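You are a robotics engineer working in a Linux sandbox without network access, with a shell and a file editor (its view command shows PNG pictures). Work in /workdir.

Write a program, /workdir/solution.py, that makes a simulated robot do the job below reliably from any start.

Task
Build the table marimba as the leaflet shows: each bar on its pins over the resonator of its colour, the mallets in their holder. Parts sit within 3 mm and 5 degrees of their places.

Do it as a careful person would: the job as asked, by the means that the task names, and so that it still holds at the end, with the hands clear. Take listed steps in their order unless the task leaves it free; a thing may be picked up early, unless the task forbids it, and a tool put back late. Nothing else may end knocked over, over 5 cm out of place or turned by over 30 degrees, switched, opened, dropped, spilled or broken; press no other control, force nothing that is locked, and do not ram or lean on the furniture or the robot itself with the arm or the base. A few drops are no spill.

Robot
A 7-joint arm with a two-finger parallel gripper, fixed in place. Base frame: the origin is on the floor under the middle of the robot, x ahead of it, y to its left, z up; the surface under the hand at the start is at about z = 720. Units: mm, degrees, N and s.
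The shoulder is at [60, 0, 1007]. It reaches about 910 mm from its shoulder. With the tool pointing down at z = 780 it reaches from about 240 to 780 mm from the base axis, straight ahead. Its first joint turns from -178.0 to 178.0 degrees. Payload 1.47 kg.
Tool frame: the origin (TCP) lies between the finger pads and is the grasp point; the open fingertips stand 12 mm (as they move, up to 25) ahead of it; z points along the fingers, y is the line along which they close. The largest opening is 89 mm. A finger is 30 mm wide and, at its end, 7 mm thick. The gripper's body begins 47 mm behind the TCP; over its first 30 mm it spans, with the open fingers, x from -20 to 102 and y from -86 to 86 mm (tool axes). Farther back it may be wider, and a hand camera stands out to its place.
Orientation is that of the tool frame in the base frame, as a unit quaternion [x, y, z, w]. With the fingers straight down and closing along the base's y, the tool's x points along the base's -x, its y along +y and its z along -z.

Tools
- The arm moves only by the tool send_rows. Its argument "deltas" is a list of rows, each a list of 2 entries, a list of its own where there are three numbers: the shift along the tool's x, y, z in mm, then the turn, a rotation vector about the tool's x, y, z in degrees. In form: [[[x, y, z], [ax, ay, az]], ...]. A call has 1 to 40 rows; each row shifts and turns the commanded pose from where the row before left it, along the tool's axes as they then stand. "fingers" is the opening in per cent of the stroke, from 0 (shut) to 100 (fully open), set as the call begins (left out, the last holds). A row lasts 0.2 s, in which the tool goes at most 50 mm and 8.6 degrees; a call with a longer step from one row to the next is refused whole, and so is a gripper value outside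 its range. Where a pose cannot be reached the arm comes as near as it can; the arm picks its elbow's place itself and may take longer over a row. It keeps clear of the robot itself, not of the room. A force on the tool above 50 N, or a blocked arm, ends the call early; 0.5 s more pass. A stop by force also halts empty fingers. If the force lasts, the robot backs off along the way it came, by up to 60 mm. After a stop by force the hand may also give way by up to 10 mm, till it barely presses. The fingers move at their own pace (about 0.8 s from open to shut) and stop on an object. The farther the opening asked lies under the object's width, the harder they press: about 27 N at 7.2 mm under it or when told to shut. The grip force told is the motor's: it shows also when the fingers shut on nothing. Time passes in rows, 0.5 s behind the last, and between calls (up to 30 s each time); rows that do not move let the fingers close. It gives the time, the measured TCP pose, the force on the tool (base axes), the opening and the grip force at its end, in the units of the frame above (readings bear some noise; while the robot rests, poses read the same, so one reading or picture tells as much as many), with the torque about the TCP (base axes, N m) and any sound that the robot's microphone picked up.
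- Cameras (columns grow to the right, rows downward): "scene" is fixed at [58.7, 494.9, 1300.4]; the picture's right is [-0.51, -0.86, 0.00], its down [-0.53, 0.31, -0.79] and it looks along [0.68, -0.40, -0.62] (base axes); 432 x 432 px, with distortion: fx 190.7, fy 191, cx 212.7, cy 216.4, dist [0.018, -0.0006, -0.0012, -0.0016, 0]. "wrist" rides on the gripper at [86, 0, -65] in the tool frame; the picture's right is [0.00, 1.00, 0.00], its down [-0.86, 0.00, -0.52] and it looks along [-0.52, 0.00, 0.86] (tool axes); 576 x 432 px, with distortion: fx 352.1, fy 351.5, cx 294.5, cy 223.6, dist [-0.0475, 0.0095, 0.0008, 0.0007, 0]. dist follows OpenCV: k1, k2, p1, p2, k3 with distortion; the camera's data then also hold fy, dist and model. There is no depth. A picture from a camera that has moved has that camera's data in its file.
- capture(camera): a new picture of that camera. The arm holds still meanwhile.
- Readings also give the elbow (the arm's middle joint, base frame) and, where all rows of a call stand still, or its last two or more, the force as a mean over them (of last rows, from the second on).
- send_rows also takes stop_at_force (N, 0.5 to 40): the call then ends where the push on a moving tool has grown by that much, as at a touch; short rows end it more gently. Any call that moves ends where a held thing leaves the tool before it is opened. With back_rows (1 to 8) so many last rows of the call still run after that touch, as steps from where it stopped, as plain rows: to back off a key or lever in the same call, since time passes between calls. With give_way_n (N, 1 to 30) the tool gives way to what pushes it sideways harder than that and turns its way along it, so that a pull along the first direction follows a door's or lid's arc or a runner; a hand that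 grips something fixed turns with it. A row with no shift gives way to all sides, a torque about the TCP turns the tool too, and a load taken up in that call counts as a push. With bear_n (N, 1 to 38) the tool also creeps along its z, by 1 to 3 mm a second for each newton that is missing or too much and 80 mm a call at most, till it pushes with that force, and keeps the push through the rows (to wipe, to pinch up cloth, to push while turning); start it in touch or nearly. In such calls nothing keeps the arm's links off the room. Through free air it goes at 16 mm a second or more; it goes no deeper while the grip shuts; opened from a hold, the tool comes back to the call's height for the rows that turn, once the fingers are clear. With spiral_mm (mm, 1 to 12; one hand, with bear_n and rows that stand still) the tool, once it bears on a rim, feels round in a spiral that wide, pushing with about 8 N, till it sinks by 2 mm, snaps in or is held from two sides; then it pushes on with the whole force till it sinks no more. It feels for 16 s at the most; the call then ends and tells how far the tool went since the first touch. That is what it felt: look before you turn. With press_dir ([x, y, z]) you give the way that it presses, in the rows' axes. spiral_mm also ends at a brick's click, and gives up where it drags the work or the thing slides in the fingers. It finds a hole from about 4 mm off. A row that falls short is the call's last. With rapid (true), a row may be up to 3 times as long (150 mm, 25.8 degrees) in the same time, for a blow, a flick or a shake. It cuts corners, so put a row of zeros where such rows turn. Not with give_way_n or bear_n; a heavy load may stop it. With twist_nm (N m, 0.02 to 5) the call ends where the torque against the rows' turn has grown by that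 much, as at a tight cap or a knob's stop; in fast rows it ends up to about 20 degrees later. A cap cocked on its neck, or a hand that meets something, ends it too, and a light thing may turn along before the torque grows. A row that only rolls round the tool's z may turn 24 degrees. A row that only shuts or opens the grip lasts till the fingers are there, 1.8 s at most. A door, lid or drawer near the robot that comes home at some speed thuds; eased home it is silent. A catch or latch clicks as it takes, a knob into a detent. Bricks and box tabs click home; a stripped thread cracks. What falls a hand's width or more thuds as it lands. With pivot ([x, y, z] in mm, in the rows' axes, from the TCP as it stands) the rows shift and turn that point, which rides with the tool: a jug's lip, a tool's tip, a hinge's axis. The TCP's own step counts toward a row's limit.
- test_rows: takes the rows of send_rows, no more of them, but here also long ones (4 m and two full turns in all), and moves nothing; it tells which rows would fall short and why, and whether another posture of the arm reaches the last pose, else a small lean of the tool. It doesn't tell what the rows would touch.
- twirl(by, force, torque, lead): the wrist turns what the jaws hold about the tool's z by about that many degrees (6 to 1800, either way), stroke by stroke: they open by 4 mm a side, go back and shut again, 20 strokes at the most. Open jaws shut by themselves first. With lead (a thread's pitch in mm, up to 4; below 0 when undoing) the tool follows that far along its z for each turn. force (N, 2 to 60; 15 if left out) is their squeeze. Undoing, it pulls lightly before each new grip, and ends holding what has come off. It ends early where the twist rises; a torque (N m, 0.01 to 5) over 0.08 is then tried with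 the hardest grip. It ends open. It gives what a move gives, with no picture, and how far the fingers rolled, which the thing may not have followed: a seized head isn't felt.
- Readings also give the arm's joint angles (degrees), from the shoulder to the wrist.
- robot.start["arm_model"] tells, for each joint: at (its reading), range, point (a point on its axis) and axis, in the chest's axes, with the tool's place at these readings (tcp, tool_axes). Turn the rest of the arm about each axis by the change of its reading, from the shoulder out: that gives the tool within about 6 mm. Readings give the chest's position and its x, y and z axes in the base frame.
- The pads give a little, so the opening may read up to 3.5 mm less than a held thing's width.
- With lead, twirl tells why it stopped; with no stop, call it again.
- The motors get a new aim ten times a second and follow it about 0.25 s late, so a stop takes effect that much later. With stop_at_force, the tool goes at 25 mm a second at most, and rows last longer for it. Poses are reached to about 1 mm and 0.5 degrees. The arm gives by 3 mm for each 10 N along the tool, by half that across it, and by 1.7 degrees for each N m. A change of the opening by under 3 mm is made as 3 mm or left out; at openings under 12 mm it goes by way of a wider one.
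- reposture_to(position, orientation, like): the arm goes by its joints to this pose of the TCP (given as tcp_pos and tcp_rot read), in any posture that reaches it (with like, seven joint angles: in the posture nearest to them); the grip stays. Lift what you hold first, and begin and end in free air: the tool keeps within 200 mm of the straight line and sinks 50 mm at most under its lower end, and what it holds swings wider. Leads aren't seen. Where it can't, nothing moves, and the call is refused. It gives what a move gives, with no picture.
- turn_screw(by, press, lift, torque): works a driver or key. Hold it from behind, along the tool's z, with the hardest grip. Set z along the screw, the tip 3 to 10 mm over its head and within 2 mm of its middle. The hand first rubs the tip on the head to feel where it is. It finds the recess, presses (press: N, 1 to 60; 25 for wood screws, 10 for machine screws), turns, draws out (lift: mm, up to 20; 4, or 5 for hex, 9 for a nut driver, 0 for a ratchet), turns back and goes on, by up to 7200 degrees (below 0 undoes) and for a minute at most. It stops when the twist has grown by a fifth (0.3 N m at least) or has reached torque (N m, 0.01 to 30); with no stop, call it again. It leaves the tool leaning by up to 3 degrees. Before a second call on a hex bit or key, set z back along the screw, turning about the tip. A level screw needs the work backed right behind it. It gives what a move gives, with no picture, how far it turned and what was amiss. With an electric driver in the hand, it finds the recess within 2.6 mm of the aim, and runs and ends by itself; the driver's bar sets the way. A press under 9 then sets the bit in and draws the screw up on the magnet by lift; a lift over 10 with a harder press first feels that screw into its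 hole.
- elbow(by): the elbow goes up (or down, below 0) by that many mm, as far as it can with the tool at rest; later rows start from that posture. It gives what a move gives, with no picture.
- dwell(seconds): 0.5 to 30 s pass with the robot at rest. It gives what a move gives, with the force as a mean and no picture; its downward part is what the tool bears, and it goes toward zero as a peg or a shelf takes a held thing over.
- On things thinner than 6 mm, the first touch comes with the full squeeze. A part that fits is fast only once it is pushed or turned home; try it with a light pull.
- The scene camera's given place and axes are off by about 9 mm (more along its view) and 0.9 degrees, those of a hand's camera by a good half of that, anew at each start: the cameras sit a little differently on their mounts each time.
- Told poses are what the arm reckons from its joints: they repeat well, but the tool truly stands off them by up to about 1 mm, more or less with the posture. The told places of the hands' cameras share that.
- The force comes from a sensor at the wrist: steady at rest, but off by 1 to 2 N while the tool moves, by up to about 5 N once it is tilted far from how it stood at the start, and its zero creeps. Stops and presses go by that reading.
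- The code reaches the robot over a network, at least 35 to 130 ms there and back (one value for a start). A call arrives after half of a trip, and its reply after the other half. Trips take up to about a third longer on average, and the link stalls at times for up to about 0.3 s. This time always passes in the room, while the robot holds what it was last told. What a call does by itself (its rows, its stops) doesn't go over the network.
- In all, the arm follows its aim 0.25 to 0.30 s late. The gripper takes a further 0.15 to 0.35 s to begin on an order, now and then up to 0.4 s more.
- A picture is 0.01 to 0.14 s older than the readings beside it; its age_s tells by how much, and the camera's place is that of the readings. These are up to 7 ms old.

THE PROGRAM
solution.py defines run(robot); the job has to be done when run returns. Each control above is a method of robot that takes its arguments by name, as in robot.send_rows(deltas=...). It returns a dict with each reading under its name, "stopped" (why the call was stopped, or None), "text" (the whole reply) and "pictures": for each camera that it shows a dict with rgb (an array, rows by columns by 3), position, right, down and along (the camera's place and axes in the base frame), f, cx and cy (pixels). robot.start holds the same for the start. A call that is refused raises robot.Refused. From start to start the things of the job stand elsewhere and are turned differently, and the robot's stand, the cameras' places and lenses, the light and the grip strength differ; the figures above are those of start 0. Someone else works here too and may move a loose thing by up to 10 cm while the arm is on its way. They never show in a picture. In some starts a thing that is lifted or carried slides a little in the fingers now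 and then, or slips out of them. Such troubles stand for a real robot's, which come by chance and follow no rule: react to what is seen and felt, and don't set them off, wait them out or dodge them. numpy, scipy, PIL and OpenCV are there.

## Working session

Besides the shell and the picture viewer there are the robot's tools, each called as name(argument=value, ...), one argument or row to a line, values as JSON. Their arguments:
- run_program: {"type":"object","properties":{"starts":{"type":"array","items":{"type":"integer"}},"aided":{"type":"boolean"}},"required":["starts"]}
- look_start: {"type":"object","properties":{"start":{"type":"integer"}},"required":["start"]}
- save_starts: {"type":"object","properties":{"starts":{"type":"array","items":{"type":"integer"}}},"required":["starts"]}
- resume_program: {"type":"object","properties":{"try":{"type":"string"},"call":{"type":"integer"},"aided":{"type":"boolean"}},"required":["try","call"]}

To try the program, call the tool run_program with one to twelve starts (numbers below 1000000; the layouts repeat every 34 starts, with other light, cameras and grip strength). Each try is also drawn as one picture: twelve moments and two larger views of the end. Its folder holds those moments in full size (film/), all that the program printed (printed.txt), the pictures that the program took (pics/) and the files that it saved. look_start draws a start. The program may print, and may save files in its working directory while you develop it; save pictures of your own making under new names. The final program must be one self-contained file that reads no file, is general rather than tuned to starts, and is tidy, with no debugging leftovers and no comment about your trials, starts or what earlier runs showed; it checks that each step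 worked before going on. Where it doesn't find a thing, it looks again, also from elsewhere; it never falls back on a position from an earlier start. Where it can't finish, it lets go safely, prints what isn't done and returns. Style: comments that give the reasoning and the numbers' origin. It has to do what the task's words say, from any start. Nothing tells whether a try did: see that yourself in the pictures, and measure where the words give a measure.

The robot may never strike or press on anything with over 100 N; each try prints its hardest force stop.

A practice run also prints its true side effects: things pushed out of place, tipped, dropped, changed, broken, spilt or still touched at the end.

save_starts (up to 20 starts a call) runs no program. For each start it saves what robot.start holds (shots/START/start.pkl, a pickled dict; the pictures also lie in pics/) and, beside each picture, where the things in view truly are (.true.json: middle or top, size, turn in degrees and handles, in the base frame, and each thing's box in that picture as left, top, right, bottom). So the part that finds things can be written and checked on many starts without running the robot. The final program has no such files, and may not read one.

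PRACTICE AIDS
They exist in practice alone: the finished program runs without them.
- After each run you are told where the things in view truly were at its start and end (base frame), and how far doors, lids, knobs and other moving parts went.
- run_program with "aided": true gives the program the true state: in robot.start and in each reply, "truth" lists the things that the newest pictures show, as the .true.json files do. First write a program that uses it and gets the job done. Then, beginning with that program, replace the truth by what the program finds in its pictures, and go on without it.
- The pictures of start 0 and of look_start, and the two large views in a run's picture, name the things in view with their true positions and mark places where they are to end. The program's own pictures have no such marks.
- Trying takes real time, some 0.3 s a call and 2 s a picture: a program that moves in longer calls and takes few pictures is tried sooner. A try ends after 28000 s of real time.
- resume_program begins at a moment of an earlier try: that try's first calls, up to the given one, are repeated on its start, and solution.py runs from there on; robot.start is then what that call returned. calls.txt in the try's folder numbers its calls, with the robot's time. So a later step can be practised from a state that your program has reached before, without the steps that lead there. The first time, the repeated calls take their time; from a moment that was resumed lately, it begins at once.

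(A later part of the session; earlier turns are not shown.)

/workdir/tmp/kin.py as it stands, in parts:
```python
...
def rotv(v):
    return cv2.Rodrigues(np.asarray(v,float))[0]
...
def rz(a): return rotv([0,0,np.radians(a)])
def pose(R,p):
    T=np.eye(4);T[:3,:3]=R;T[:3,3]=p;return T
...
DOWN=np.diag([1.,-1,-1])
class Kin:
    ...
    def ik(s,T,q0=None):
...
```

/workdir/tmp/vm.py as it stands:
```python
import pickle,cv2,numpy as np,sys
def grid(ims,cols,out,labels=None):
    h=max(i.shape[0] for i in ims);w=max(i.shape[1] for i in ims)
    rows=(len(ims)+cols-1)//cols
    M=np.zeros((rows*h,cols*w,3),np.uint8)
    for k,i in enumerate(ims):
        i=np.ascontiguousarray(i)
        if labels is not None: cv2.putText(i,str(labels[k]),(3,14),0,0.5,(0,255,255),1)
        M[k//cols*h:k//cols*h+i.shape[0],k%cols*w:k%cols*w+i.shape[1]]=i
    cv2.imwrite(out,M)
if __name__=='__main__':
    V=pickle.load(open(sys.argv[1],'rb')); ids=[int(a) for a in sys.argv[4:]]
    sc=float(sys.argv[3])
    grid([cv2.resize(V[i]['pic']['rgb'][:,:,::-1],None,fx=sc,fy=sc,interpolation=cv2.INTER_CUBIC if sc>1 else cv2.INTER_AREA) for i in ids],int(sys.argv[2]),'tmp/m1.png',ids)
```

View /workdir/tmp/m1.png

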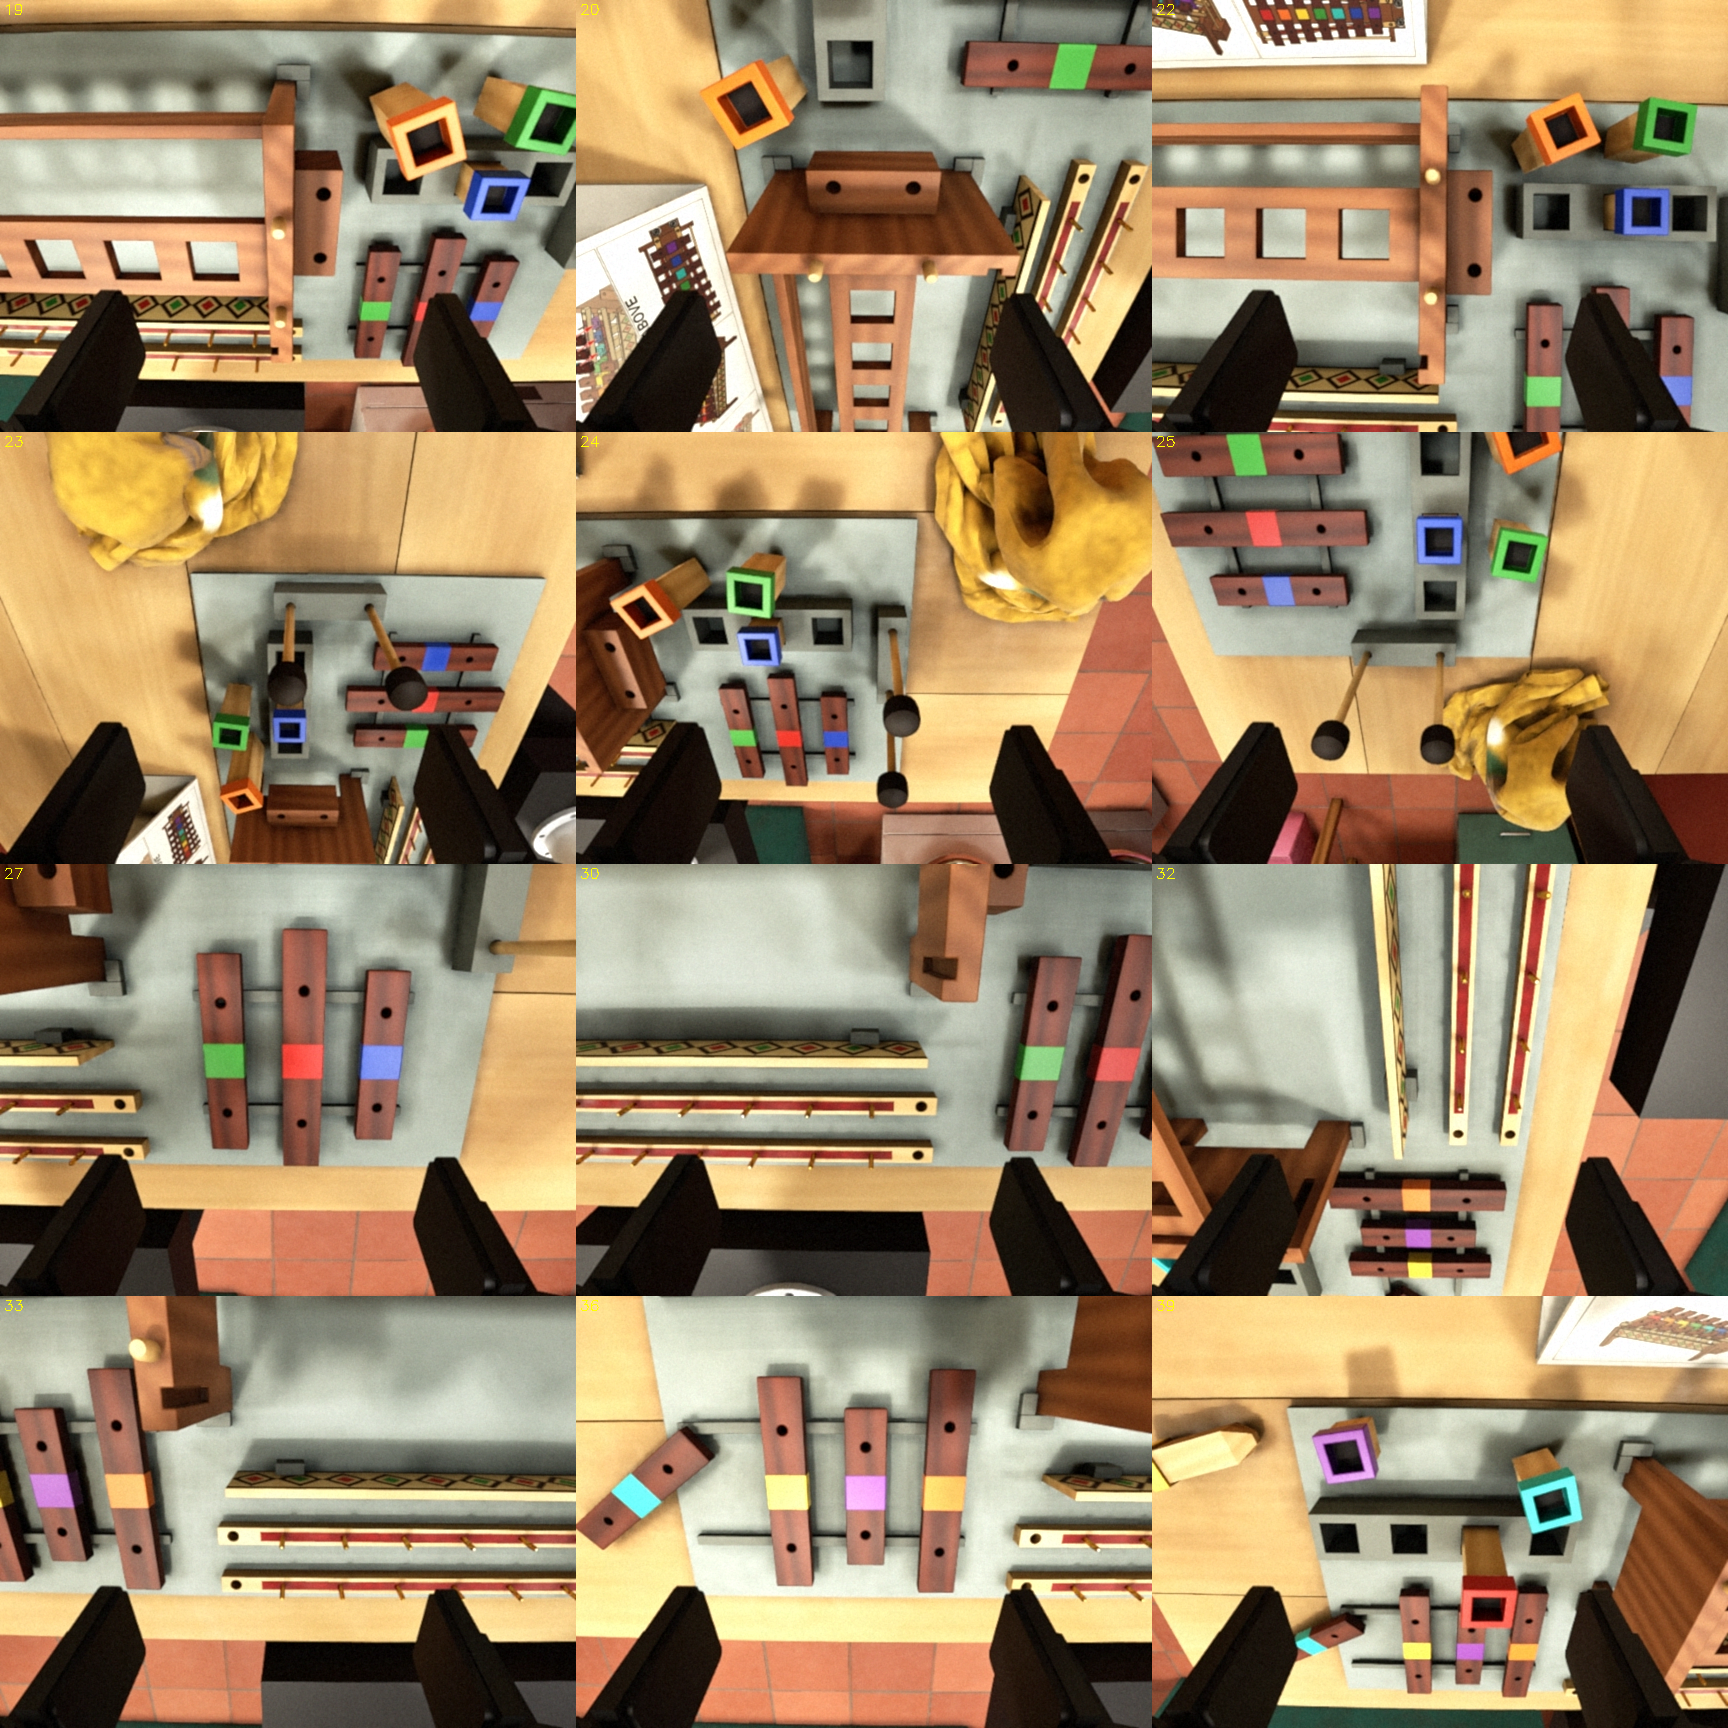

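```bash
cd /workdir; cat > tmp/tri.py <<'E'
import sys;sys.path.insert(0,'tmp')
from kin import *
import pickle
np.set_printoptions(precision=1,suppress=True,linewidth=200)
V=pickle.load(open('runs/005_start21/views.pkl','rb'))
def camT(p): return pose(Rot.from_matrix(np.c_[p['right'],p['down'],p['along']]).as_matrix(),p['position'])
def corr(x): return pose(rotv(np.radians(x[3:6])),x[:3])
Ts=[camT(v['pic'])@corr(np.array([4.58,2.66,-0.09,0.19,0.03,-0.4])) for v in V]
p=V[0]['pic'];K=np.array([[p['f'],0,p['cx']],[0,p['fy'],p['cy']],[0,0,1]]);D=np.array(p['dist'])
def ray(i,u,v):
    u%=576;v%=432
    a=cv2.undistortPoints(np.array([[[u,v]]],float),K,D)[0,0]; d=Ts[i][:3,:3]@np.r_[a,1]
    return Ts[i][:3,3]-[490,60,0],d/np.linalg.norm(d)
def tri(name,*o):
    A=np.zeros((3,3));b=np.zeros(3);L=[]
    for i,u,v in o:
        c,d=ray(i,u,v);M=np.eye(3)-np.outer(d,d);A+=M;b+=M@c;L.append((M,c))
    x=np.linalg.solve(A,b);print(name,x,np.array([np.linalg.norm(M@(x-c)) for M,c in L]))
def onz(name,z,i,*uv):
    o=[]
    for u,v in uv:
        c,d=ray(i,u,v);o.append((c+d*(z-c[2])/d[2])[:2])
    print(name,z,*o)
if __name__=='__main__':
  tri('wall +y outer back',(10,839,1381),(7,997,1103),(8,1408,989),(9,154,1573))
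  tri('wall +y outer front',(10,836,1678),(7,702,1100),(6,187,987))
  tri('dowel +y back top',(10,850,1428),(7,948,1122),(8,1422,1057),(9,200,1576))
  tri('dowel +y front top',(10,847,1637),(7,748,1119),(6,232,1038),(9,392,1578))
  tri('dowel -y back top',(22,1432,176),(19,278,233),(20,815,275))
  tri('dowel -y front top',(22,1431,298),(19,280,323),(20,930,275))
  tri('hole1 +y back',(10,895,1506),(7,875,1141),(8,1469,1105),(9,272,1522))
  tri('hole1 -y front',(10,944,1556),(7,830,1172),(8,1514,1146),(9,324,1474))
  tri('holder hole back',(22,1475,193),(19,324,194),(20,833,187))
  tri('holder hole front',(22,1474,270),(19,320,258),(20,914,187))
  tri('holder corner back',(22,1492,171),(19,341,169),(20,807,170))
  tri('stand hole0 corner',(7,857,924),(10,752,1487+32),(8,1320,1048))
  tri('mallet head far',(23,287,683),(24,902,716),(25,1437,745))
  tri('mallet head near',(23,406,688),(24,892,790),(25,1330,740))
  tri('mallet foot far',(23,290,608),(24,892,632),(25,1440,654))
  tri('mallet foot near',(23,369,608),(24,889,693),(25,1369,654),(27,494,947))
  tri('rail hole -y',(27,120,1104),(30,920,1106),(32,1458,1134))
  tri('rail hole +y',(33,233,1535),(36,1035,1538),(7,651,1039))
  tri('leaflet bottom +y',(0,112,109),(2,1511,119),(4,1015,462),(39,1540,1364))
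  tri('leaflet bottom -y',(0,403,107),(1,727,146),(4,628,536),(3,132,574))
  tri('leaflet top -y',(3,158,848),(4,578,829))
  onz('leaf',945,4,(1110,790))
  onz('mat',729,23,(192,573),(544,577)); onz('mat',729,39,(1288,1407)); onz('mat',729,2,(1377,93),(1304,320))
  onz('table',720,1,(1136,303),(1062,0)); onz('table',720,2,(1177,302),(1248,0))
  onz('rib',736,36,(680,1425),(978,1425),(698,1537),(964,1541)); onz('rib',736,27,(193,996),(413,998),(204,1108),(403,1110))
E
python3 tmp/tri.py
```

```text
wall +y outer back [ 62.2 182.5 848.6] [0.5 1.1 0.4 1.7]
wall +y outer front [-91.6 179.2 851.6] [3.3 5.1 7.9]
dowel +y back top [ 34.8 176.6 857.9] [0.5 0.7 0.9 0.5]
dowel +y front top [-65.9 176.8 857.6] [1.8 1.1 0.7 0.8]
dowel -y back top [  14.1 -167.4  858.8] [0.1 0.1 0.2]
dowel -y front top [ -45.1 -167.6  858.8] [0.5 0.4 0.9]
hole1 +y back [ -1.9 152.8 842.4] [0.4 0.8 0.6 0.5]
hole1 -y front [-28.7 126.  841.8] [0.1 0.7 1.4 1. ]
holder hole back [   9.3 -192.6  806.9] [0.6 0.2 0.4]
holder hole front [ -39.6 -192.6  805.7] [0.3 0.2 0.2]
holder corner back [  24.3 -202.7  804.4] [0.6 0.5 0.3]
stand hole0 corner [-11.3 259.4 756.6] [2.9 0.9 3.7]
mallet head far [  -0.2 -425.9  876. ] [0.2 0.2 0.2]
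mallet head near [ -72.7 -422.6  875.6] [0.  0.1 0.1]
mallet foot far [   0.1 -424.5  758.6] [0.5 0.8 0.4]
mallet foot near [ -69.9 -424.7  758.1] [0.7 0.6 1.6 0.6]
rail hole -y [-128.1 -150.4  953.1] [121.5  36.1 129.5]
rail hole +y [-182.6  171.1  740.7] [0.5 0.6 1. ]
leaflet bottom +y [125.7 262.7 730. ] [1.  0.9 1.5 0.5]
leaflet bottom -y [ 128.5 -154.8  725.8] [3.6 3.9 0.9 1.5]
leaflet top -y [ 269.3 -143.   989.4] [0.3 0.3]
leaf 945 [362.2 308.3]
mat 729 [  92.4 -445.8] [-240.8 -447.2]
mat 729 [ 95.3 441.6]
mat 729 [ 94.7 439.7] [-248.2  441.4]
table 720 [-294.5 -640.4] [ 152.3 -634.9]
table 720 [-296.3  636.4] [149.8 639. ]
rib 736 [-101.8  427.8] [-101.1  222.2] [-186.5  429. ] [-188.2  223.3]
rib 736 [-104.1 -234.2] [-104.  -385.8] [-188.7 -235.1] [-188.7 -388.8]
```

```bash
cd /workdir; cat > tmp/ef.py <<'E'
import sys;sys.path.insert(0,'tmp')
from kin import *
import pickle
from scipy.optimize import least_squares
def corr(x): return pose(rotv(np.radians(x[3:6])),x[:3])
def camT(p): return pose(Rot.from_matrix(np.c_[p['right'],p['down'],p['along']]).as_matrix(),p['position'])
def tf(T,P): return P@T[:3,:3].T+T[:3,3]
def proj(p,C,P):
    Q=(P-C[:3,3])@C[:3,:3]; z=np.maximum(Q[...,2],1);x=Q[...,0]/z;y=Q[...,1]/z
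    k1,k2,p1,p2,k3=p['dist'];r=np.minimum(x*x+y*y,2);g=1+r*(k1+r*k2)
    return np.stack([p['f']*(x*g+2*p1*x*y+p2*(r+2*x*x))+p['cx'],p['fy']*(y*g+p1*(r+2*y*y)+2*p2*x*y)+p['cy']],-1)
class M:
    def __init__(s): s.E=[];s.B=[]
    def line(s,a,b,n1,n2,n):
        a,b=np.array(a,float),np.array(b,float);t=(b-a)/np.linalg.norm(b-a)
        for f in (np.arange(n)+1)/(n+1): s.E.append(np.r_[a+f*(b-a),t,n1,n2])
    def box(s,lo,hi,n,skip=''):
        lo,hi=np.array(lo,float),np.array(hi,float);I=np.eye(3);s.B.append((lo,hi))
        for k in range(3):
            i,j=(k+1)%3,(k+2)%3
            for si in(-1,1):
                for sj in(-1,1):
                    if '-+'[si>0]+'xyz'[i] in skip or '-+'[sj>0]+'xyz'[j] in skip: continue
                    a=lo.copy();a[i]=(lo,hi)[si>0][i];a[j]=(lo,hi)[sj>0][j];b=a.copy();b[k]=hi[k]
                    s.line(a,b,si*I[i],sj*I[j],n[k])
    def rect(s,x0,x1,y0,y1,z,n):
        c=[(x0,y0,z),(x1,y0,z),(x1,y1,z),(x0,y1,z)]
        for i in range(4): s.line(c[i],c[(i+1)%4],(0,0,1),(0,0,1),n)
    def circ(s,x,y,z,r,n=12):
        for a in np.arange(n)*2*np.pi/n: s.E.append(np.r_[x+r*np.cos(a),y+r*np.sin(a),z,-np.sin(a),np.cos(a),0,0,0,1,0,0,1])
    def arr(s): return np.array(s.E)
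def hidden(c,P,B):
    h=np.zeros(len(P),bool);d=P-c;d[d==0]=1e-9
    for lo,hi in B:
        a=(lo+.3-c)/d;b=(hi-.3-c)/d
        t0=np.minimum(a,b).max(1);t1=np.maximum(a,b).min(1)
        h|=(t0<t1)&(t0<1)&(t1>0)
    return h
def measure(p,C,E,B,reach,fm=True):
    P=E[:,:3];v=C[:3,3]-P;v/=np.linalg.norm(v,axis=1)[:,None]
    a,b=(v*E[:,6:9]).sum(1),(v*E[:,9:12]).sum(1)
    u=proj(p,C,P);t=proj(p,C,P+E[:,3:6])-u;t/=np.linalg.norm(t,axis=1)[:,None]+1e-9;n=t[:,::-1]*[1,-1]
    ok=(np.maximum(a,b)>0.1)&(abs(a)>.08)&(abs(b)>.08)&(u[:,0]>8)&(u[:,0]<568)&(u[:,1]>8)&(u[:,1]<424)&~hidden(C[:3,3],P,B)
    if fm: ok&=~((u[:,1]>283)&((u[:,0]<155)|(u[:,0]>405)))
    i=np.nonzero(ok)[0]
    if not len(i): return i,np.zeros((0,2)),np.zeros(0)
    s=np.arange(-reach-1,reach+1.01,.5);img=p['rgb'].astype(np.float32)
    g=0
    for o in(-1,0,1):
        q=(u[i,None]+s[None,:,None]*n[i,None]+o*t[i,None]).astype(np.float32)
        g=g+cv2.remap(img,q[...,0],q[...,1],cv2.INTER_CUBIC)/3
    G=np.linalg.norm(g[:,2:]-g[:,:-2],axis=2);s=s[1:-1]
    pk=(G[:,1:-1]>=G[:,2:])&(G[:,1:-1]>=G[:,:-2])
    sc=np.minimum(G[:,1:-1],40)*pk*np.exp(-(s[1:-1]/reach)**2);k=sc.argmax(1)+1;r=np.arange(len(i))
    l,m,h=G[r,k-1],G[r,k],G[r,k+1];off=s[k]+.5*.5*(l-h)/np.minimum(l-2*m+h,-1e-6)
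    good=(m>10)&(sc.max(1)>0)
    return i[good],n[i][good],((u[i]*n[i]).sum(1)+off)[good]
def draw(p,C,E,B,sc=2):
    im=cv2.resize(p['rgb'][:,:,::-1],None,fx=sc,fy=sc,interpolation=cv2.INTER_CUBIC)
    P=E[:,:3];v=C[:3,3]-P
    ok=(np.maximum((v*E[:,6:9]).sum(1),(v*E[:,9:12]).sum(1))>0)&~hidden(C[:3,3],P,B)
    for a,b in zip(proj(p,C,P[ok]-.7*E[ok,3:6]),proj(p,C,P[ok]+.7*E[ok,3:6])):
        cv2.line(im,tuple((((a+.5)*sc-.5)*16).astype(int)),tuple((((b+.5)*sc-.5)*16).astype(int)),(255,0,255),1,cv2.LINE_AA,4)
    return im
def fit(pics,Ts,build,D,free,mount,dv,reaches,views=True,fm=True):
    for reach in reaches:
        m=build(D);E=m.arr()
        ms=[measure(p,T@corr(d)@corr(mount),E,m.B,reach,fm) for p,T,d in zip(pics,Ts,dv)]
        def res(E,mount,dv,which=None):
            return [(proj(p,T@corr(d)@corr(mount),E[i,:3])*n).sum(1)-o for p,T,d,(i,n,o) in zip(pics,Ts,dv,ms)]
        for it in range(3):
            E=build(D).arr();R=res(E,mount,dv);r=np.concatenate(R);J=[];W=[];pr=[]
            for k in free:
                J.append((np.concatenate(res(build({**D,k:D[k]+.01}).arr(),mount,dv))-r)/.01);W.append(1/30);pr.append(0)
            if views:
              for k in range(6):
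                J.append((np.concatenate(res(E,mount+.01*np.eye(6)[k],dv))-r)/.01);W.append(1/30);pr.append(0)
              vid=np.concatenate([np.full(len(x),j) for j,x in enumerate(R)])
              for k in range(6):
                c=(np.concatenate(res(E,mount,dv+.01*np.eye(6)[k]))-r)/.01
                for j in range(len(pics)): J.append(c*(vid==j));W.append(1/(.5 if k<3 else .1));pr.append(dv[j,k])
            J=np.array(J).T;w=1/(1+(r/(reach/4))**2)/1.0;W=np.array(W)
            H=J.T@(J*w[:,None])+np.diag(W**2);d=-np.linalg.solve(H,J.T@(w*r)+W**2*np.array(pr))
            for k,x in zip(free,d): D[k]+=x
            n=len(free)
            if views: mount=mount+d[n:n+6];dv=dv+d[n+6:].reshape(6,-1).T
        print('reach',reach,'n',len(r),'med',np.median(abs(r)).round(3))
    sd=np.sqrt(np.diag(np.linalg.inv(H)))
    print(' '.join(f'{k}={D[k]:.2f}({s:.2f})' for k,s in zip(free,sd)))
    return D,mount,dv
E
cat > tmp/fitframe.py <<'E'
from ef import *
from vm import grid
np.set_printoptions(precision=2,suppress=True,linewidth=200)
V=pickle.load(open('runs/005_start21/views.pkl','rb'));pics=[v['pic'] for v in V];Ts=[camT(p) for p in pics]
D=dict(X=475,Y=64.7,yaw=0,wi=165,wo=179,wx=77,wz=848,rx=25,rz=842,rt=6,h=13.5,pitch=45,hx=40,hy=207,hz=805,hb=775,hhx=24.5,hhy=197.3,hr=4.5,
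  sx0=-72,sx1=-63,sy=170.5,bx0=55,bx1=63,bz=815,bb=795,
  KX=490,KY=60,s0=222,s1=433,sw=21,sz=757,sh=13.5,t1=-378,m0=-245,m1=95,my=445,mz=729,px=-139,pz=777,pl=169,pw=3,r1=-183,r2=-225,rw=7,rl=184,rtz=741,rhy=172,rhr=4.3,
  bw=14,btz=748,ux0=-90,ux1=20,uy0=-437,uy1=-413,uz=758,fl=135,fw=4)
def build(D):
    globals().update({'_'+k:v for k,v in D.items()})
    m=M()
    for s in(-1,1):
        a,b=sorted((s*_wi,s*_wo)); m.box((-_wx,a,760),(_wx,b,_wz),(14,2,6),'-z')
        m.line((_sx0,s*_wi,_wz),(_sx0,s*_sy,_wz),(0,0,1),(0,0,1),2);m.line((_sx1,s*_wi,_wz),(_sx1,s*_sy,_wz),(0,0,1),(0,0,1),2);m.line((_sx0,s*_sy,_wz),(_sx1,s*_sy,_wz),(0,0,1),(0,0,1),2)
        for x in(_sx0,_sx1): m.line((x,s*_wi,_wz),(x,s*_wi,805),(0,-s,0),(0,-s,0),5)
    m.box((-_rx,-_wi,_rz-_rt),(_rx,_wi,_rz),(2,30,1),'-y+y')
    for k in range(-3,4): m.rect(-_h,_h,k*_pitch-_h,k*_pitch+_h,_rz,4)
    m.box((-_hx,-_hy,_hb),(_hx,-_wo,_hz),(8,3,3),'+y')
    m.box((_bx0,-_wi,_bb),(_bx1,_wi,_bz),(1,30,1),'-y+y')
    for s in(-1,1): m.circ(s*_hhx,-_hhy,_hz,_hr)
    T=pose(rz(_yaw),[_X,_Y,0])
    m.E=[np.r_[tf(T,e[:3]),e[3:]] for e in m.E];m.B=[(a+T[:3,3],b+T[:3,3]) for a,b in m.B]
    k=M()
    k.box((-_sw,_s0,729),(_sw,_s1,_sz),(4,20,2),'-z');k.box((-_sw,_t1-10,729),(_sw,-_s0-10,_sz),(4,16,2),'-z')
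    for y in(245,355,410,-255,-365): k.rect(-_sh,_sh,y-_sh,y+_sh,_sz,4)
    k.rect(_m0,_m1,-_my,_my,_mz,30)
    k.box((_px-_pw,-_pl,729),(_px+_pw,_pl,_pz),(1,30,4),'-z')
    for x in(_r1,_r2):
        k.box((x-_rw,-_rl,729),(x+_rw,_rl,_rtz),(2,30,1),'-z')
        for s in(-1,1): k.circ(x,s*_rhy,_rtz,_rhr)
    k.box((_ux0,_uy0,729),(_ux1,_uy1,_uz),(10,3,2),'-z')
    for n,y in dict(red=-310,green=-255,blue=-365,orange=245,purple=300,yellow=355).items():
        L=D['L'+n];k.box((-147-L,y-_bw,736),(-147+L,y+_bw,_btz),(12,3,1),'-z')
        for s in(-1,1):
            k.circ(-147+s*D['H'+n],y,_btz,D['bhr']);k.line((-147+s*D['patch'],y-_bw,_btz),(-147+s*D['patch'],y+_bw,_btz),(0,0,1),(0,0,1),4)
    o=np.array([_KX,_KY,0]);m.E+=[np.r_[e[:3]+o,e[3:]] for e in k.E];m.B+=[(a+o,b+o) for a,b in k.B]
    return m
for i,n in enumerate('red orange yellow green teal blue purple'.split()):
    if n!='teal': D['L'+n]=(172-9.65*i)/2;D['H'+n]=48-2.7*i
D['bhr']=4;D['patch']=12
if __name__=='__main__':
    mount=np.array([4.58,2.66,-0.09,0.19,0.03,-0.4]);dv=np.zeros((len(V),6))
    D,mount,dv=fit(pics,Ts,build,D,list(D),mount,dv,[6,5,4,3,2,2])
    print(mount,dv.std(0));pickle.dump((D,mount,dv),open('tmp/fit21.pkl','wb'))
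    m=build(D);ids=[9,20,30,39]
    grid([draw(pics[i],Ts[i]@corr(dv[i])@corr(mount),m.arr(),m.B,1.5) for i in ids],2,'tmp/m1.png',ids)
E
time python3 tmp/fitframe.py
```

```text
reach 6 n 13484 med 0.222
reach 5 n 13319 med 0.195
reach 4 n 13368 med 0.193
reach 3 n 13262 med 0.189
reach 2 n 13105 med 0.183
reach 2 n 13099 med 0.181
X=474.87(0.11) Y=64.28(0.10) yaw=-0.00(0.01) wi=165.25(0.07) wo=178.82(0.06) wx=77.64(0.06) wz=849.01(0.61) rx=24.94(0.03) rz=843.15(0.60) rt=7.00(0.12) h=13.59(0.02) pitch=45.01(0.02) hx=39.70(0.09) hy=207.90(0.09) hz=806.12(0.61) hb=771.28(0.66) hhx=24.01(0.08) hhy=197.05(0.09) hr=4.37(0.05) sx0=-69.75(0.08) sx1=-62.22(0.08) sy=170.06(0.11) bx0=55.62(0.08) bx1=62.83(0.08) bz=818.73(0.61) bb=801.75(0.64) KX=489.91(0.11) KY=59.29(0.10) s0=223.10(0.10) s1=431.75(0.22) sw=21.96(0.05) sz=758.19(0.61) sh=14.10(0.04) t1=-376.94(0.21) m0=-244.48(0.11) m1=94.94(0.08) my=444.58(0.10) mz=728.34(0.62) px=-138.94(0.06) pz=776.17(0.62) pl=168.82(0.13) pw=3.08(0.03) r1=-182.98(0.07) r2=-225.00(0.08) rw=7.15(0.03) rl=183.95(0.10) rtz=742.18(0.62) rhy=172.31(0.07) rhr=4.07(0.04) bw=13.87(0.03) btz=747.13(0.61) ux0=-84.84(0.20) ux1=14.81(0.52) uy0=-437.80(0.19) uy1=-412.11(0.15) uz=758.15(0.64) fl=135.00(30.00) fw=4.00(30.00) Lred=85.41(0.13) Hred=48.07(0.09) Lorange=80.58(0.11) Horange=45.37(0.08) Lyellow=75.80(0.14) Hyellow=42.70(0.10) Lgreen=71.05(0.11) Hgreen=40.00(0.07) Lblue=61.33(0.14) Hblue=34.57(0.10) Lpurple=56.52(0.13) Hpurple=31.86(0.09) bhr=3.43(0.02) patch=12.48(0.04)
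[ 5.07  2.42 -0.15  0.15 -0.05 -0.42] [0.14 0.12 0.17 0.03 0.03 0.03]
real	0m34.689s
user	0m36.496s
sys	0m0.548s
```

View /workdir/tmp/m1.png

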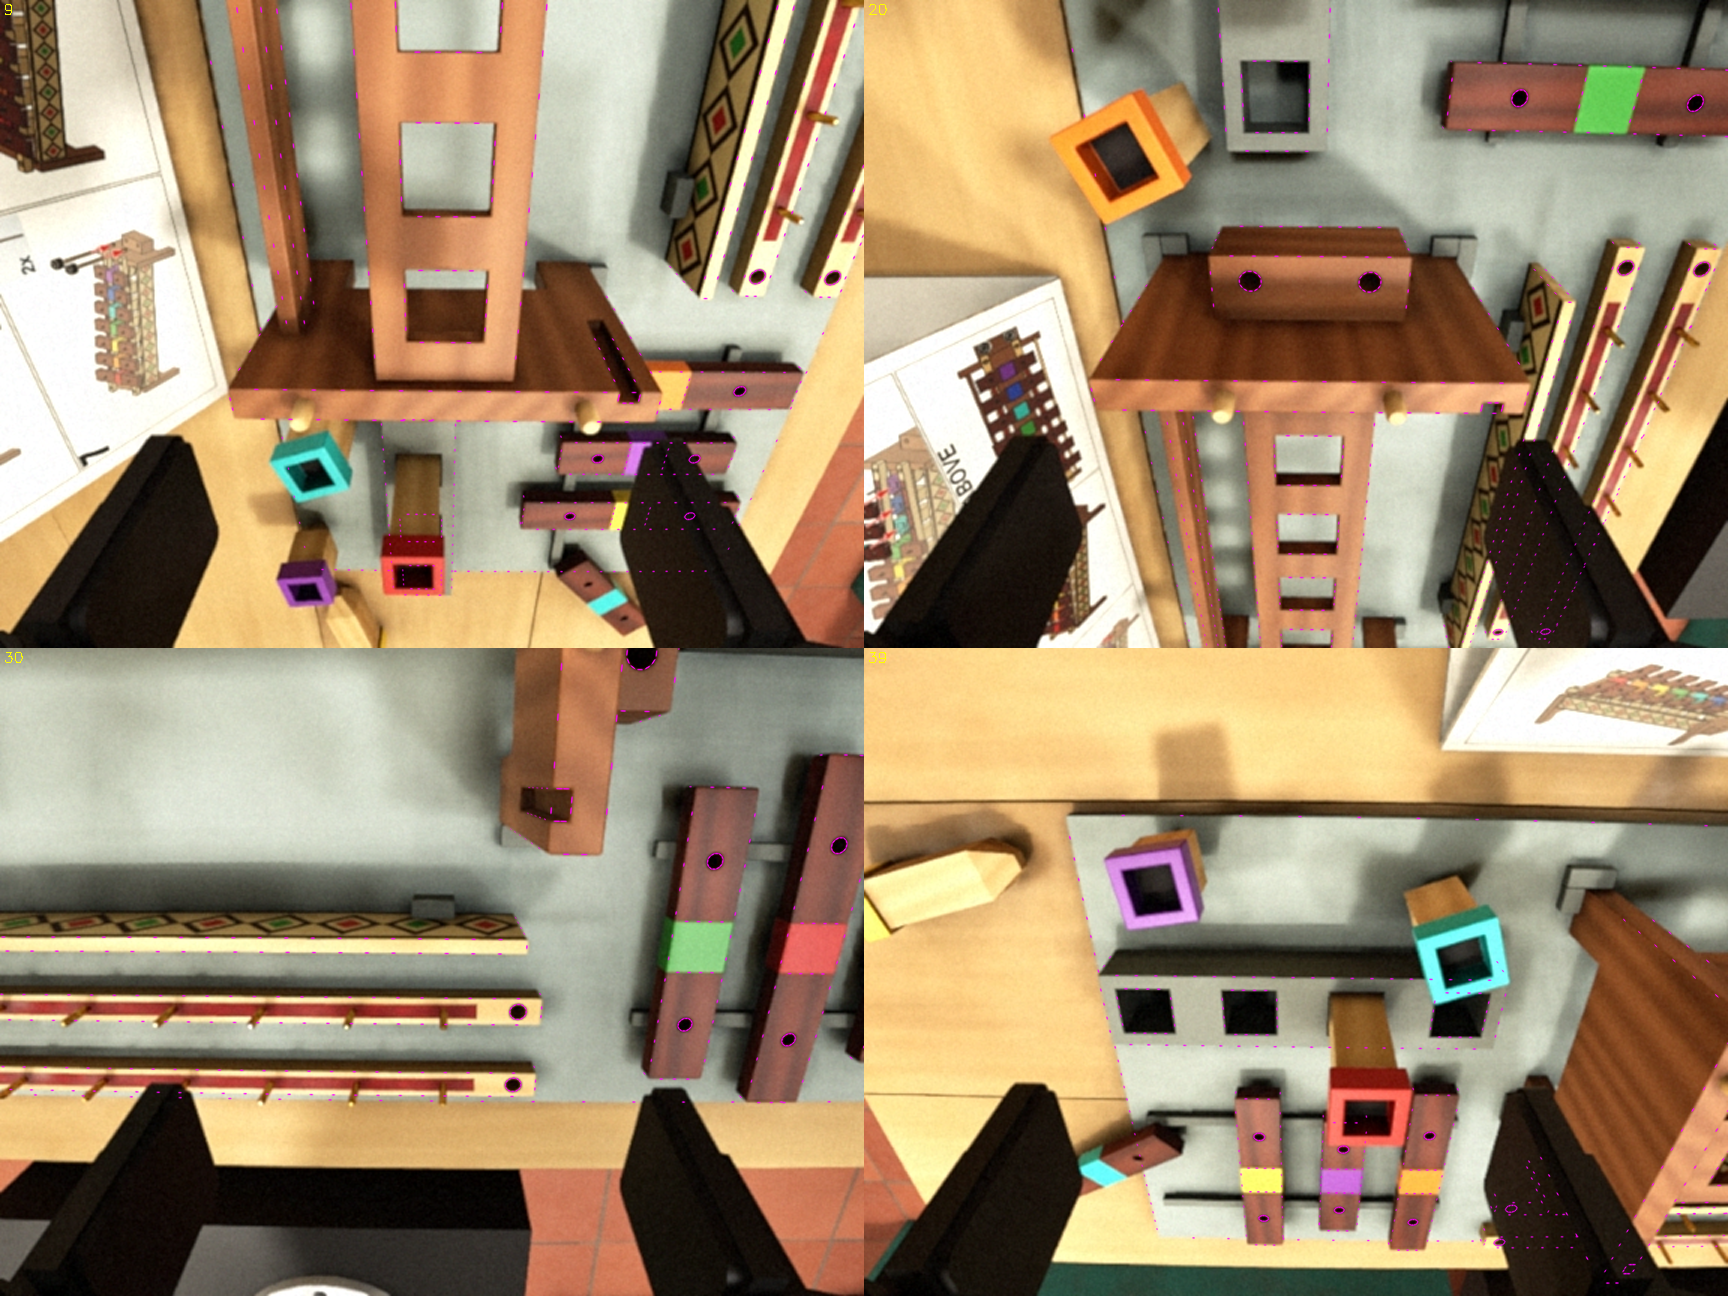

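```bash
cd /workdir; cat > tmp/ortho.py <<'E'
from ef import *
from vm import grid
V=pickle.load(open('runs/005_start21/views.pkl','rb'));pics=[v['pic'] for v in V]
D,mount,dv=pickle.load(open('tmp/fit21.pkl','rb'))
Ts=[pose(np.eye(3),[0.1,0.7,0.8])@camT(p)@corr(d)@corr(mount) for p,d in zip(pics,dv)]
def ortho(p,C,o,a,b,ra,rb,sc=6,step=10):
    A=np.arange(ra[0],ra[1],1/sc);B=np.arange(rb[1],rb[0],-1/sc)
    P=np.array(o,float)+A[None,:,None]*np.array(a)+B[:,None,None]*np.array(b)
    u=proj(p,C,P).astype(np.float32);im=cv2.remap(p['rgb'][:,:,::-1],u[...,0],u[...,1],cv2.INTER_CUBIC)
    for x in range(int(np.ceil(ra[0]/step))*step,ra[1],step):
        for y in range(int(np.ceil(rb[0]/step))*step,rb[1],step):
            cv2.drawMarker(im,(int((x-ra[0])*sc),int((rb[1]-y)*sc)),(255,255,0),0,5)
        cv2.putText(im,str(x),(int((x-ra[0])*sc)-8,im.shape[0]-3),0,.35,(255,0,255))
    for y in range(int(np.ceil(rb[0]/step))*step,rb[1],step): cv2.putText(im,str(y),(0,int((rb[1]-y)*sc)+4),0,.35,(255,0,255))
    return im
X,Y,Z=np.eye(3)
if __name__=='__main__':
  F=np.array([475,65,0]);K=np.array([490,60,0])
  o=lambda i,*a,**k: ortho(pics[i],Ts[i],*a,**k)
  d=np.array([np.cos(np.radians(-76)),np.sin(np.radians(-76)),0]);e=np.cross(Z,d)
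  ims=[o(9,F+[0,172,0],X,Z,(30,72),(835,877),sc=10,step=5),o(20,F+[0,-172,0],X,Z,(10,52),(835,877),sc=10,step=5),
   o(9,F+[0,165,0],X,Z,(-100,-30),(785,855)),o(33,K+[-183,0,0],Y,Z,(20,62),(730,772),sc=10,step=5),
   o(25,K+[0,-425,0],X,Z,(-35,35),(830,900)),o(25,K+[0,-425,0],X,Z,(-21,21),(750,792),sc=10,step=5),
   o(2,[553,574,733],d,e,(-52,52),(-52,52),sc=4),o(40,[553,574,733],d,e,(-52,52),(-52,52),sc=4),
   o(8,K+[0,284,0],X,Z,(-35,35),(780,850)),o(8,K+[0,288,0],X,Z,(-35,35),(750,820)),o(7,F+[0,179,0],X,Z,(-100,100),(700,870),sc=2.1,step=20),o(30,K+[-142,0,0],Y,Z,(-160,-90),(715,785))]
  grid(ims,4,'tmp/m1.png')
E
python3 tmp/ortho.py
```

```text
(no output)
```

View /workdir/tmp/m1.png

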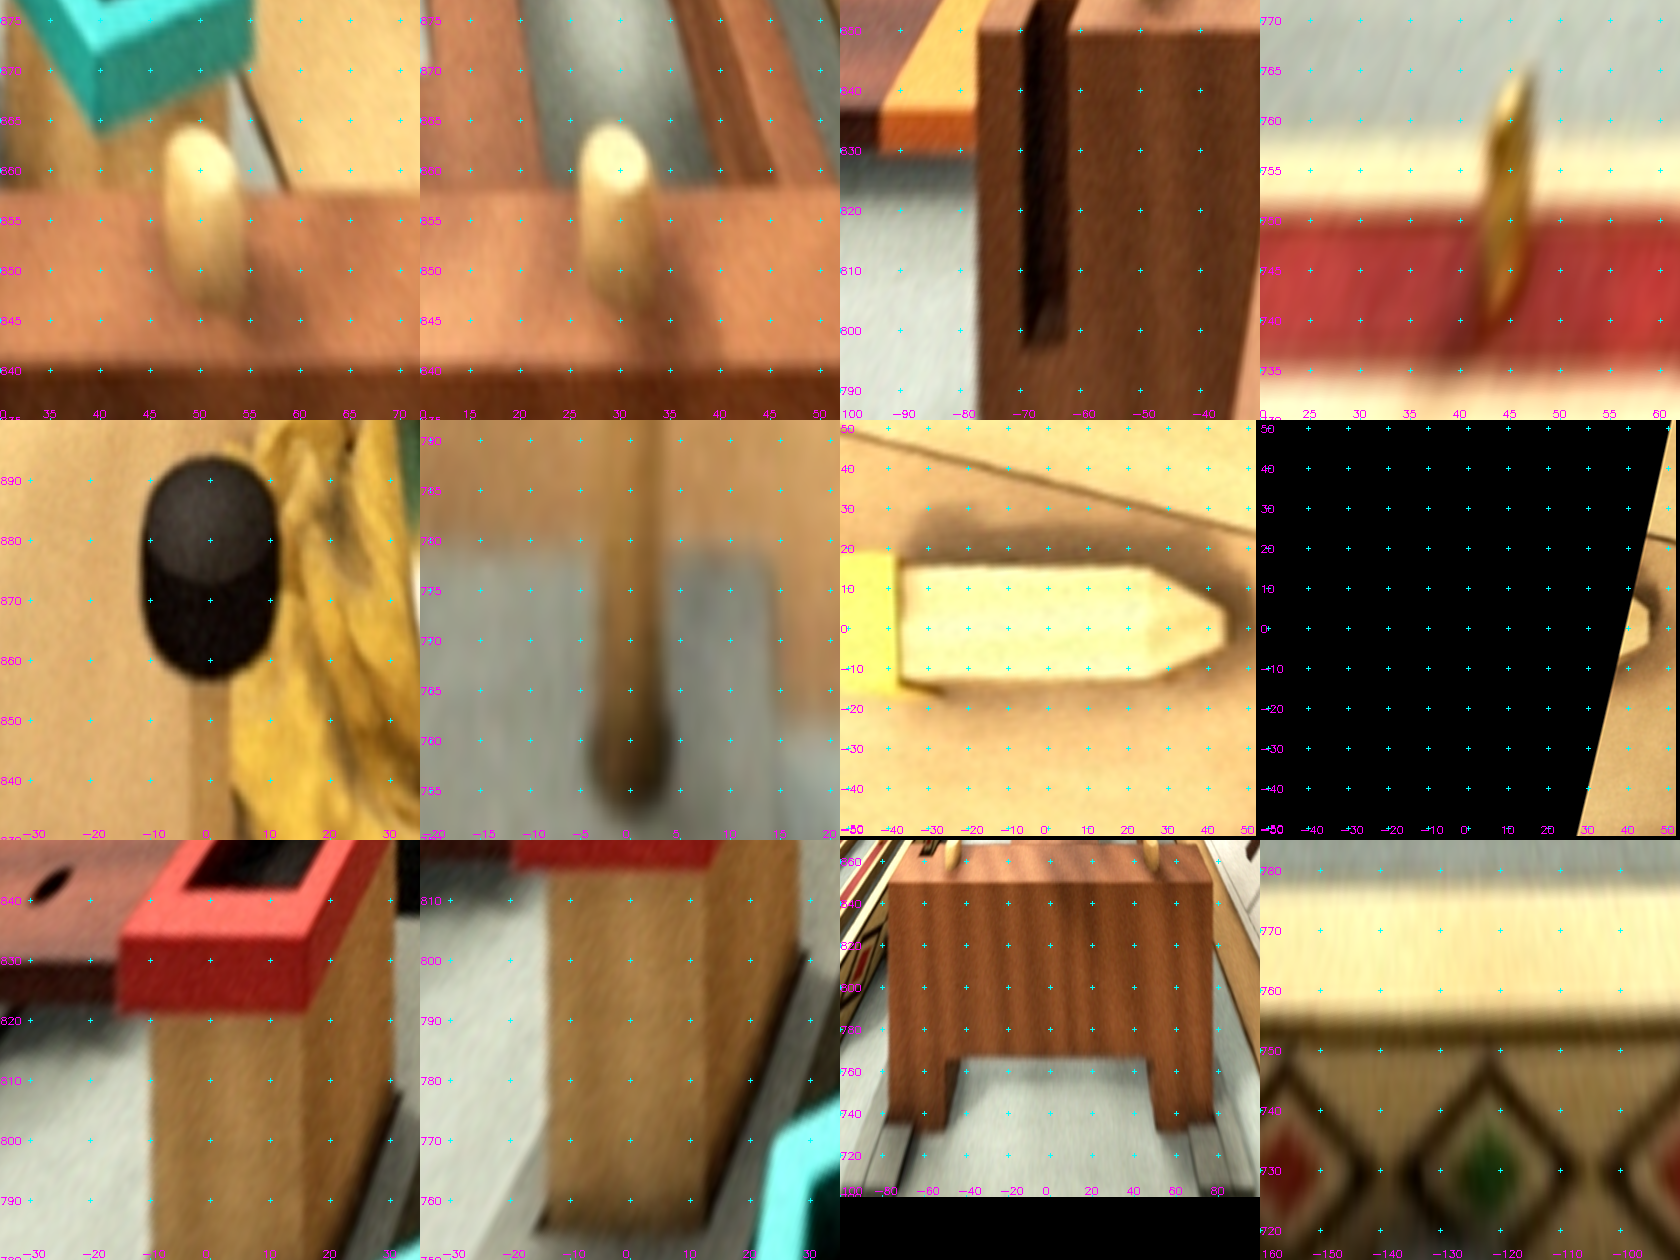

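```bash
cd /workdir; cat tmp/kin.py > solution.py; cat >> solution.py <<'E'
import pickle,time
np.set_printoptions(precision=2,suppress=True)
def run(robot):
    k=Kin(robot.start)
    out=[]
    Z=[[0,0,0],[0,0,0]]
    def cur(r): return pose(Rot.from_quat(r['tcp_rot']).as_matrix(),r['tcp_pos'])
    def go(T):
        q=k.ik(T)
        if q is None: print('no ik'); return
        try: return robot.reposture_to(position=T[:3,3].tolist(),orientation=Rot.from_matrix(T[:3,:3]).as_quat().tolist(),like=q.tolist())
        except robot.Refused as e: print('refused',e)
    def cap(r,c):
        out.append(dict(r={a:b for a,b in r.items() if a!='pictures'},pic=robot.capture(camera=c)['pictures'][c]))
    s=robot.start['pictures']['scene']
    R0=Rot.from_matrix(np.c_[s['along'],np.cross(s['down'],s['along']),s['down']]).as_matrix()
    p=s['position']+260*s['along']+90*s['down']
    for f in (100,35):
        for yaw in (0,90,-90,150):
            r=go(pose(R0@rz(yaw),p))
            if r is None: continue
            r=robot.send_rows(deltas=[Z]*4,fingers=f); cap(r,'scene'); print(f,yaw,r['grip_width'])
    T=pose(DOWN,[300,520,860]); go(pose(DOWN,[300,520,1000])); r=go(T)
    for f in (100,70,50,30,15,5,0):
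        r=robot.send_rows(deltas=[Z],fingers=f); print(f,r['time_s'],r['grip_width'],r['grasp_force'],r['tcp_pos']); cap(r,'wrist')
    for f in (100,50,30,0):
        r=robot.send_rows(deltas=[[[0,0,(r['tcp_pos'][2]-755)/3],[0,0,0]]]*3,fingers=f)
        t=r['time_s']
        r=robot.send_rows(deltas=[[[0,0,2],[0,0,0]]]*15,stop_at_force=3)
        print('touch',f,r['time_s']-t,r['stopped'],r['tcp_pos'],r['force'])
        if f==100: print(r['text'])
        r=robot.dwell(seconds=.5); print('  ',r['tcp_pos'],r['force'])
        r=robot.send_rows(deltas=[[[0,0,-20],[0,0,0]]]); print('  up',r['tcp_pos'],r['force'])
    r=go(T)
    for i in range(4):
        r=robot.dwell(seconds=.5); print('dwell',r['time_s'],r['tcp_pos'],r['tcp_rot'])
    for d in ([0,0,0],[.3,0,0],[.3,0,0],[.3,0,0],[0,.5,0],[0,.5,0],[0,0,.5],[0,0,.5],[20,0,0],[0,0,0],[-20,0,0],[0,0,0],[0,20,0],[0,0,0]):
        r=robot.send_rows(deltas=[[d,[0,0,0]]]); print(d,r['time_s'],r['tcp_pos'],r['tcp_rot'])
    for a in (0,.2,.2,.2,-.2,-.2):
        r=robot.send_rows(deltas=[[[0,0,0],[0,0,a]]]); c=robot.capture(camera='wrist')['pictures']['wrist']; print(a,r['time_s'],r['tcp_pos'],r['tcp_rot'],c['position'],c['right']*1000)
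    print(robot.test_rows(deltas=[[[0,0,-50],[0,0,0]],[[700,0,0],[0,0,0]]]))
    pickle.dump(out,open('views.pkl','wb'))
E
sed -i 's/\[300,520,/[620,-20,/g' /dev/null; python3 - <<'E'
s=open('/workdir/solution.py').read()
s=s.replace('[300,520,860]','[440,590,860]').replace('[300,520,1000]','[440,590,1000]')
open('/workdir/solution.py','w').write(s)
E
```

```text
sed: couldn't edit /dev/null: not a regular file
```

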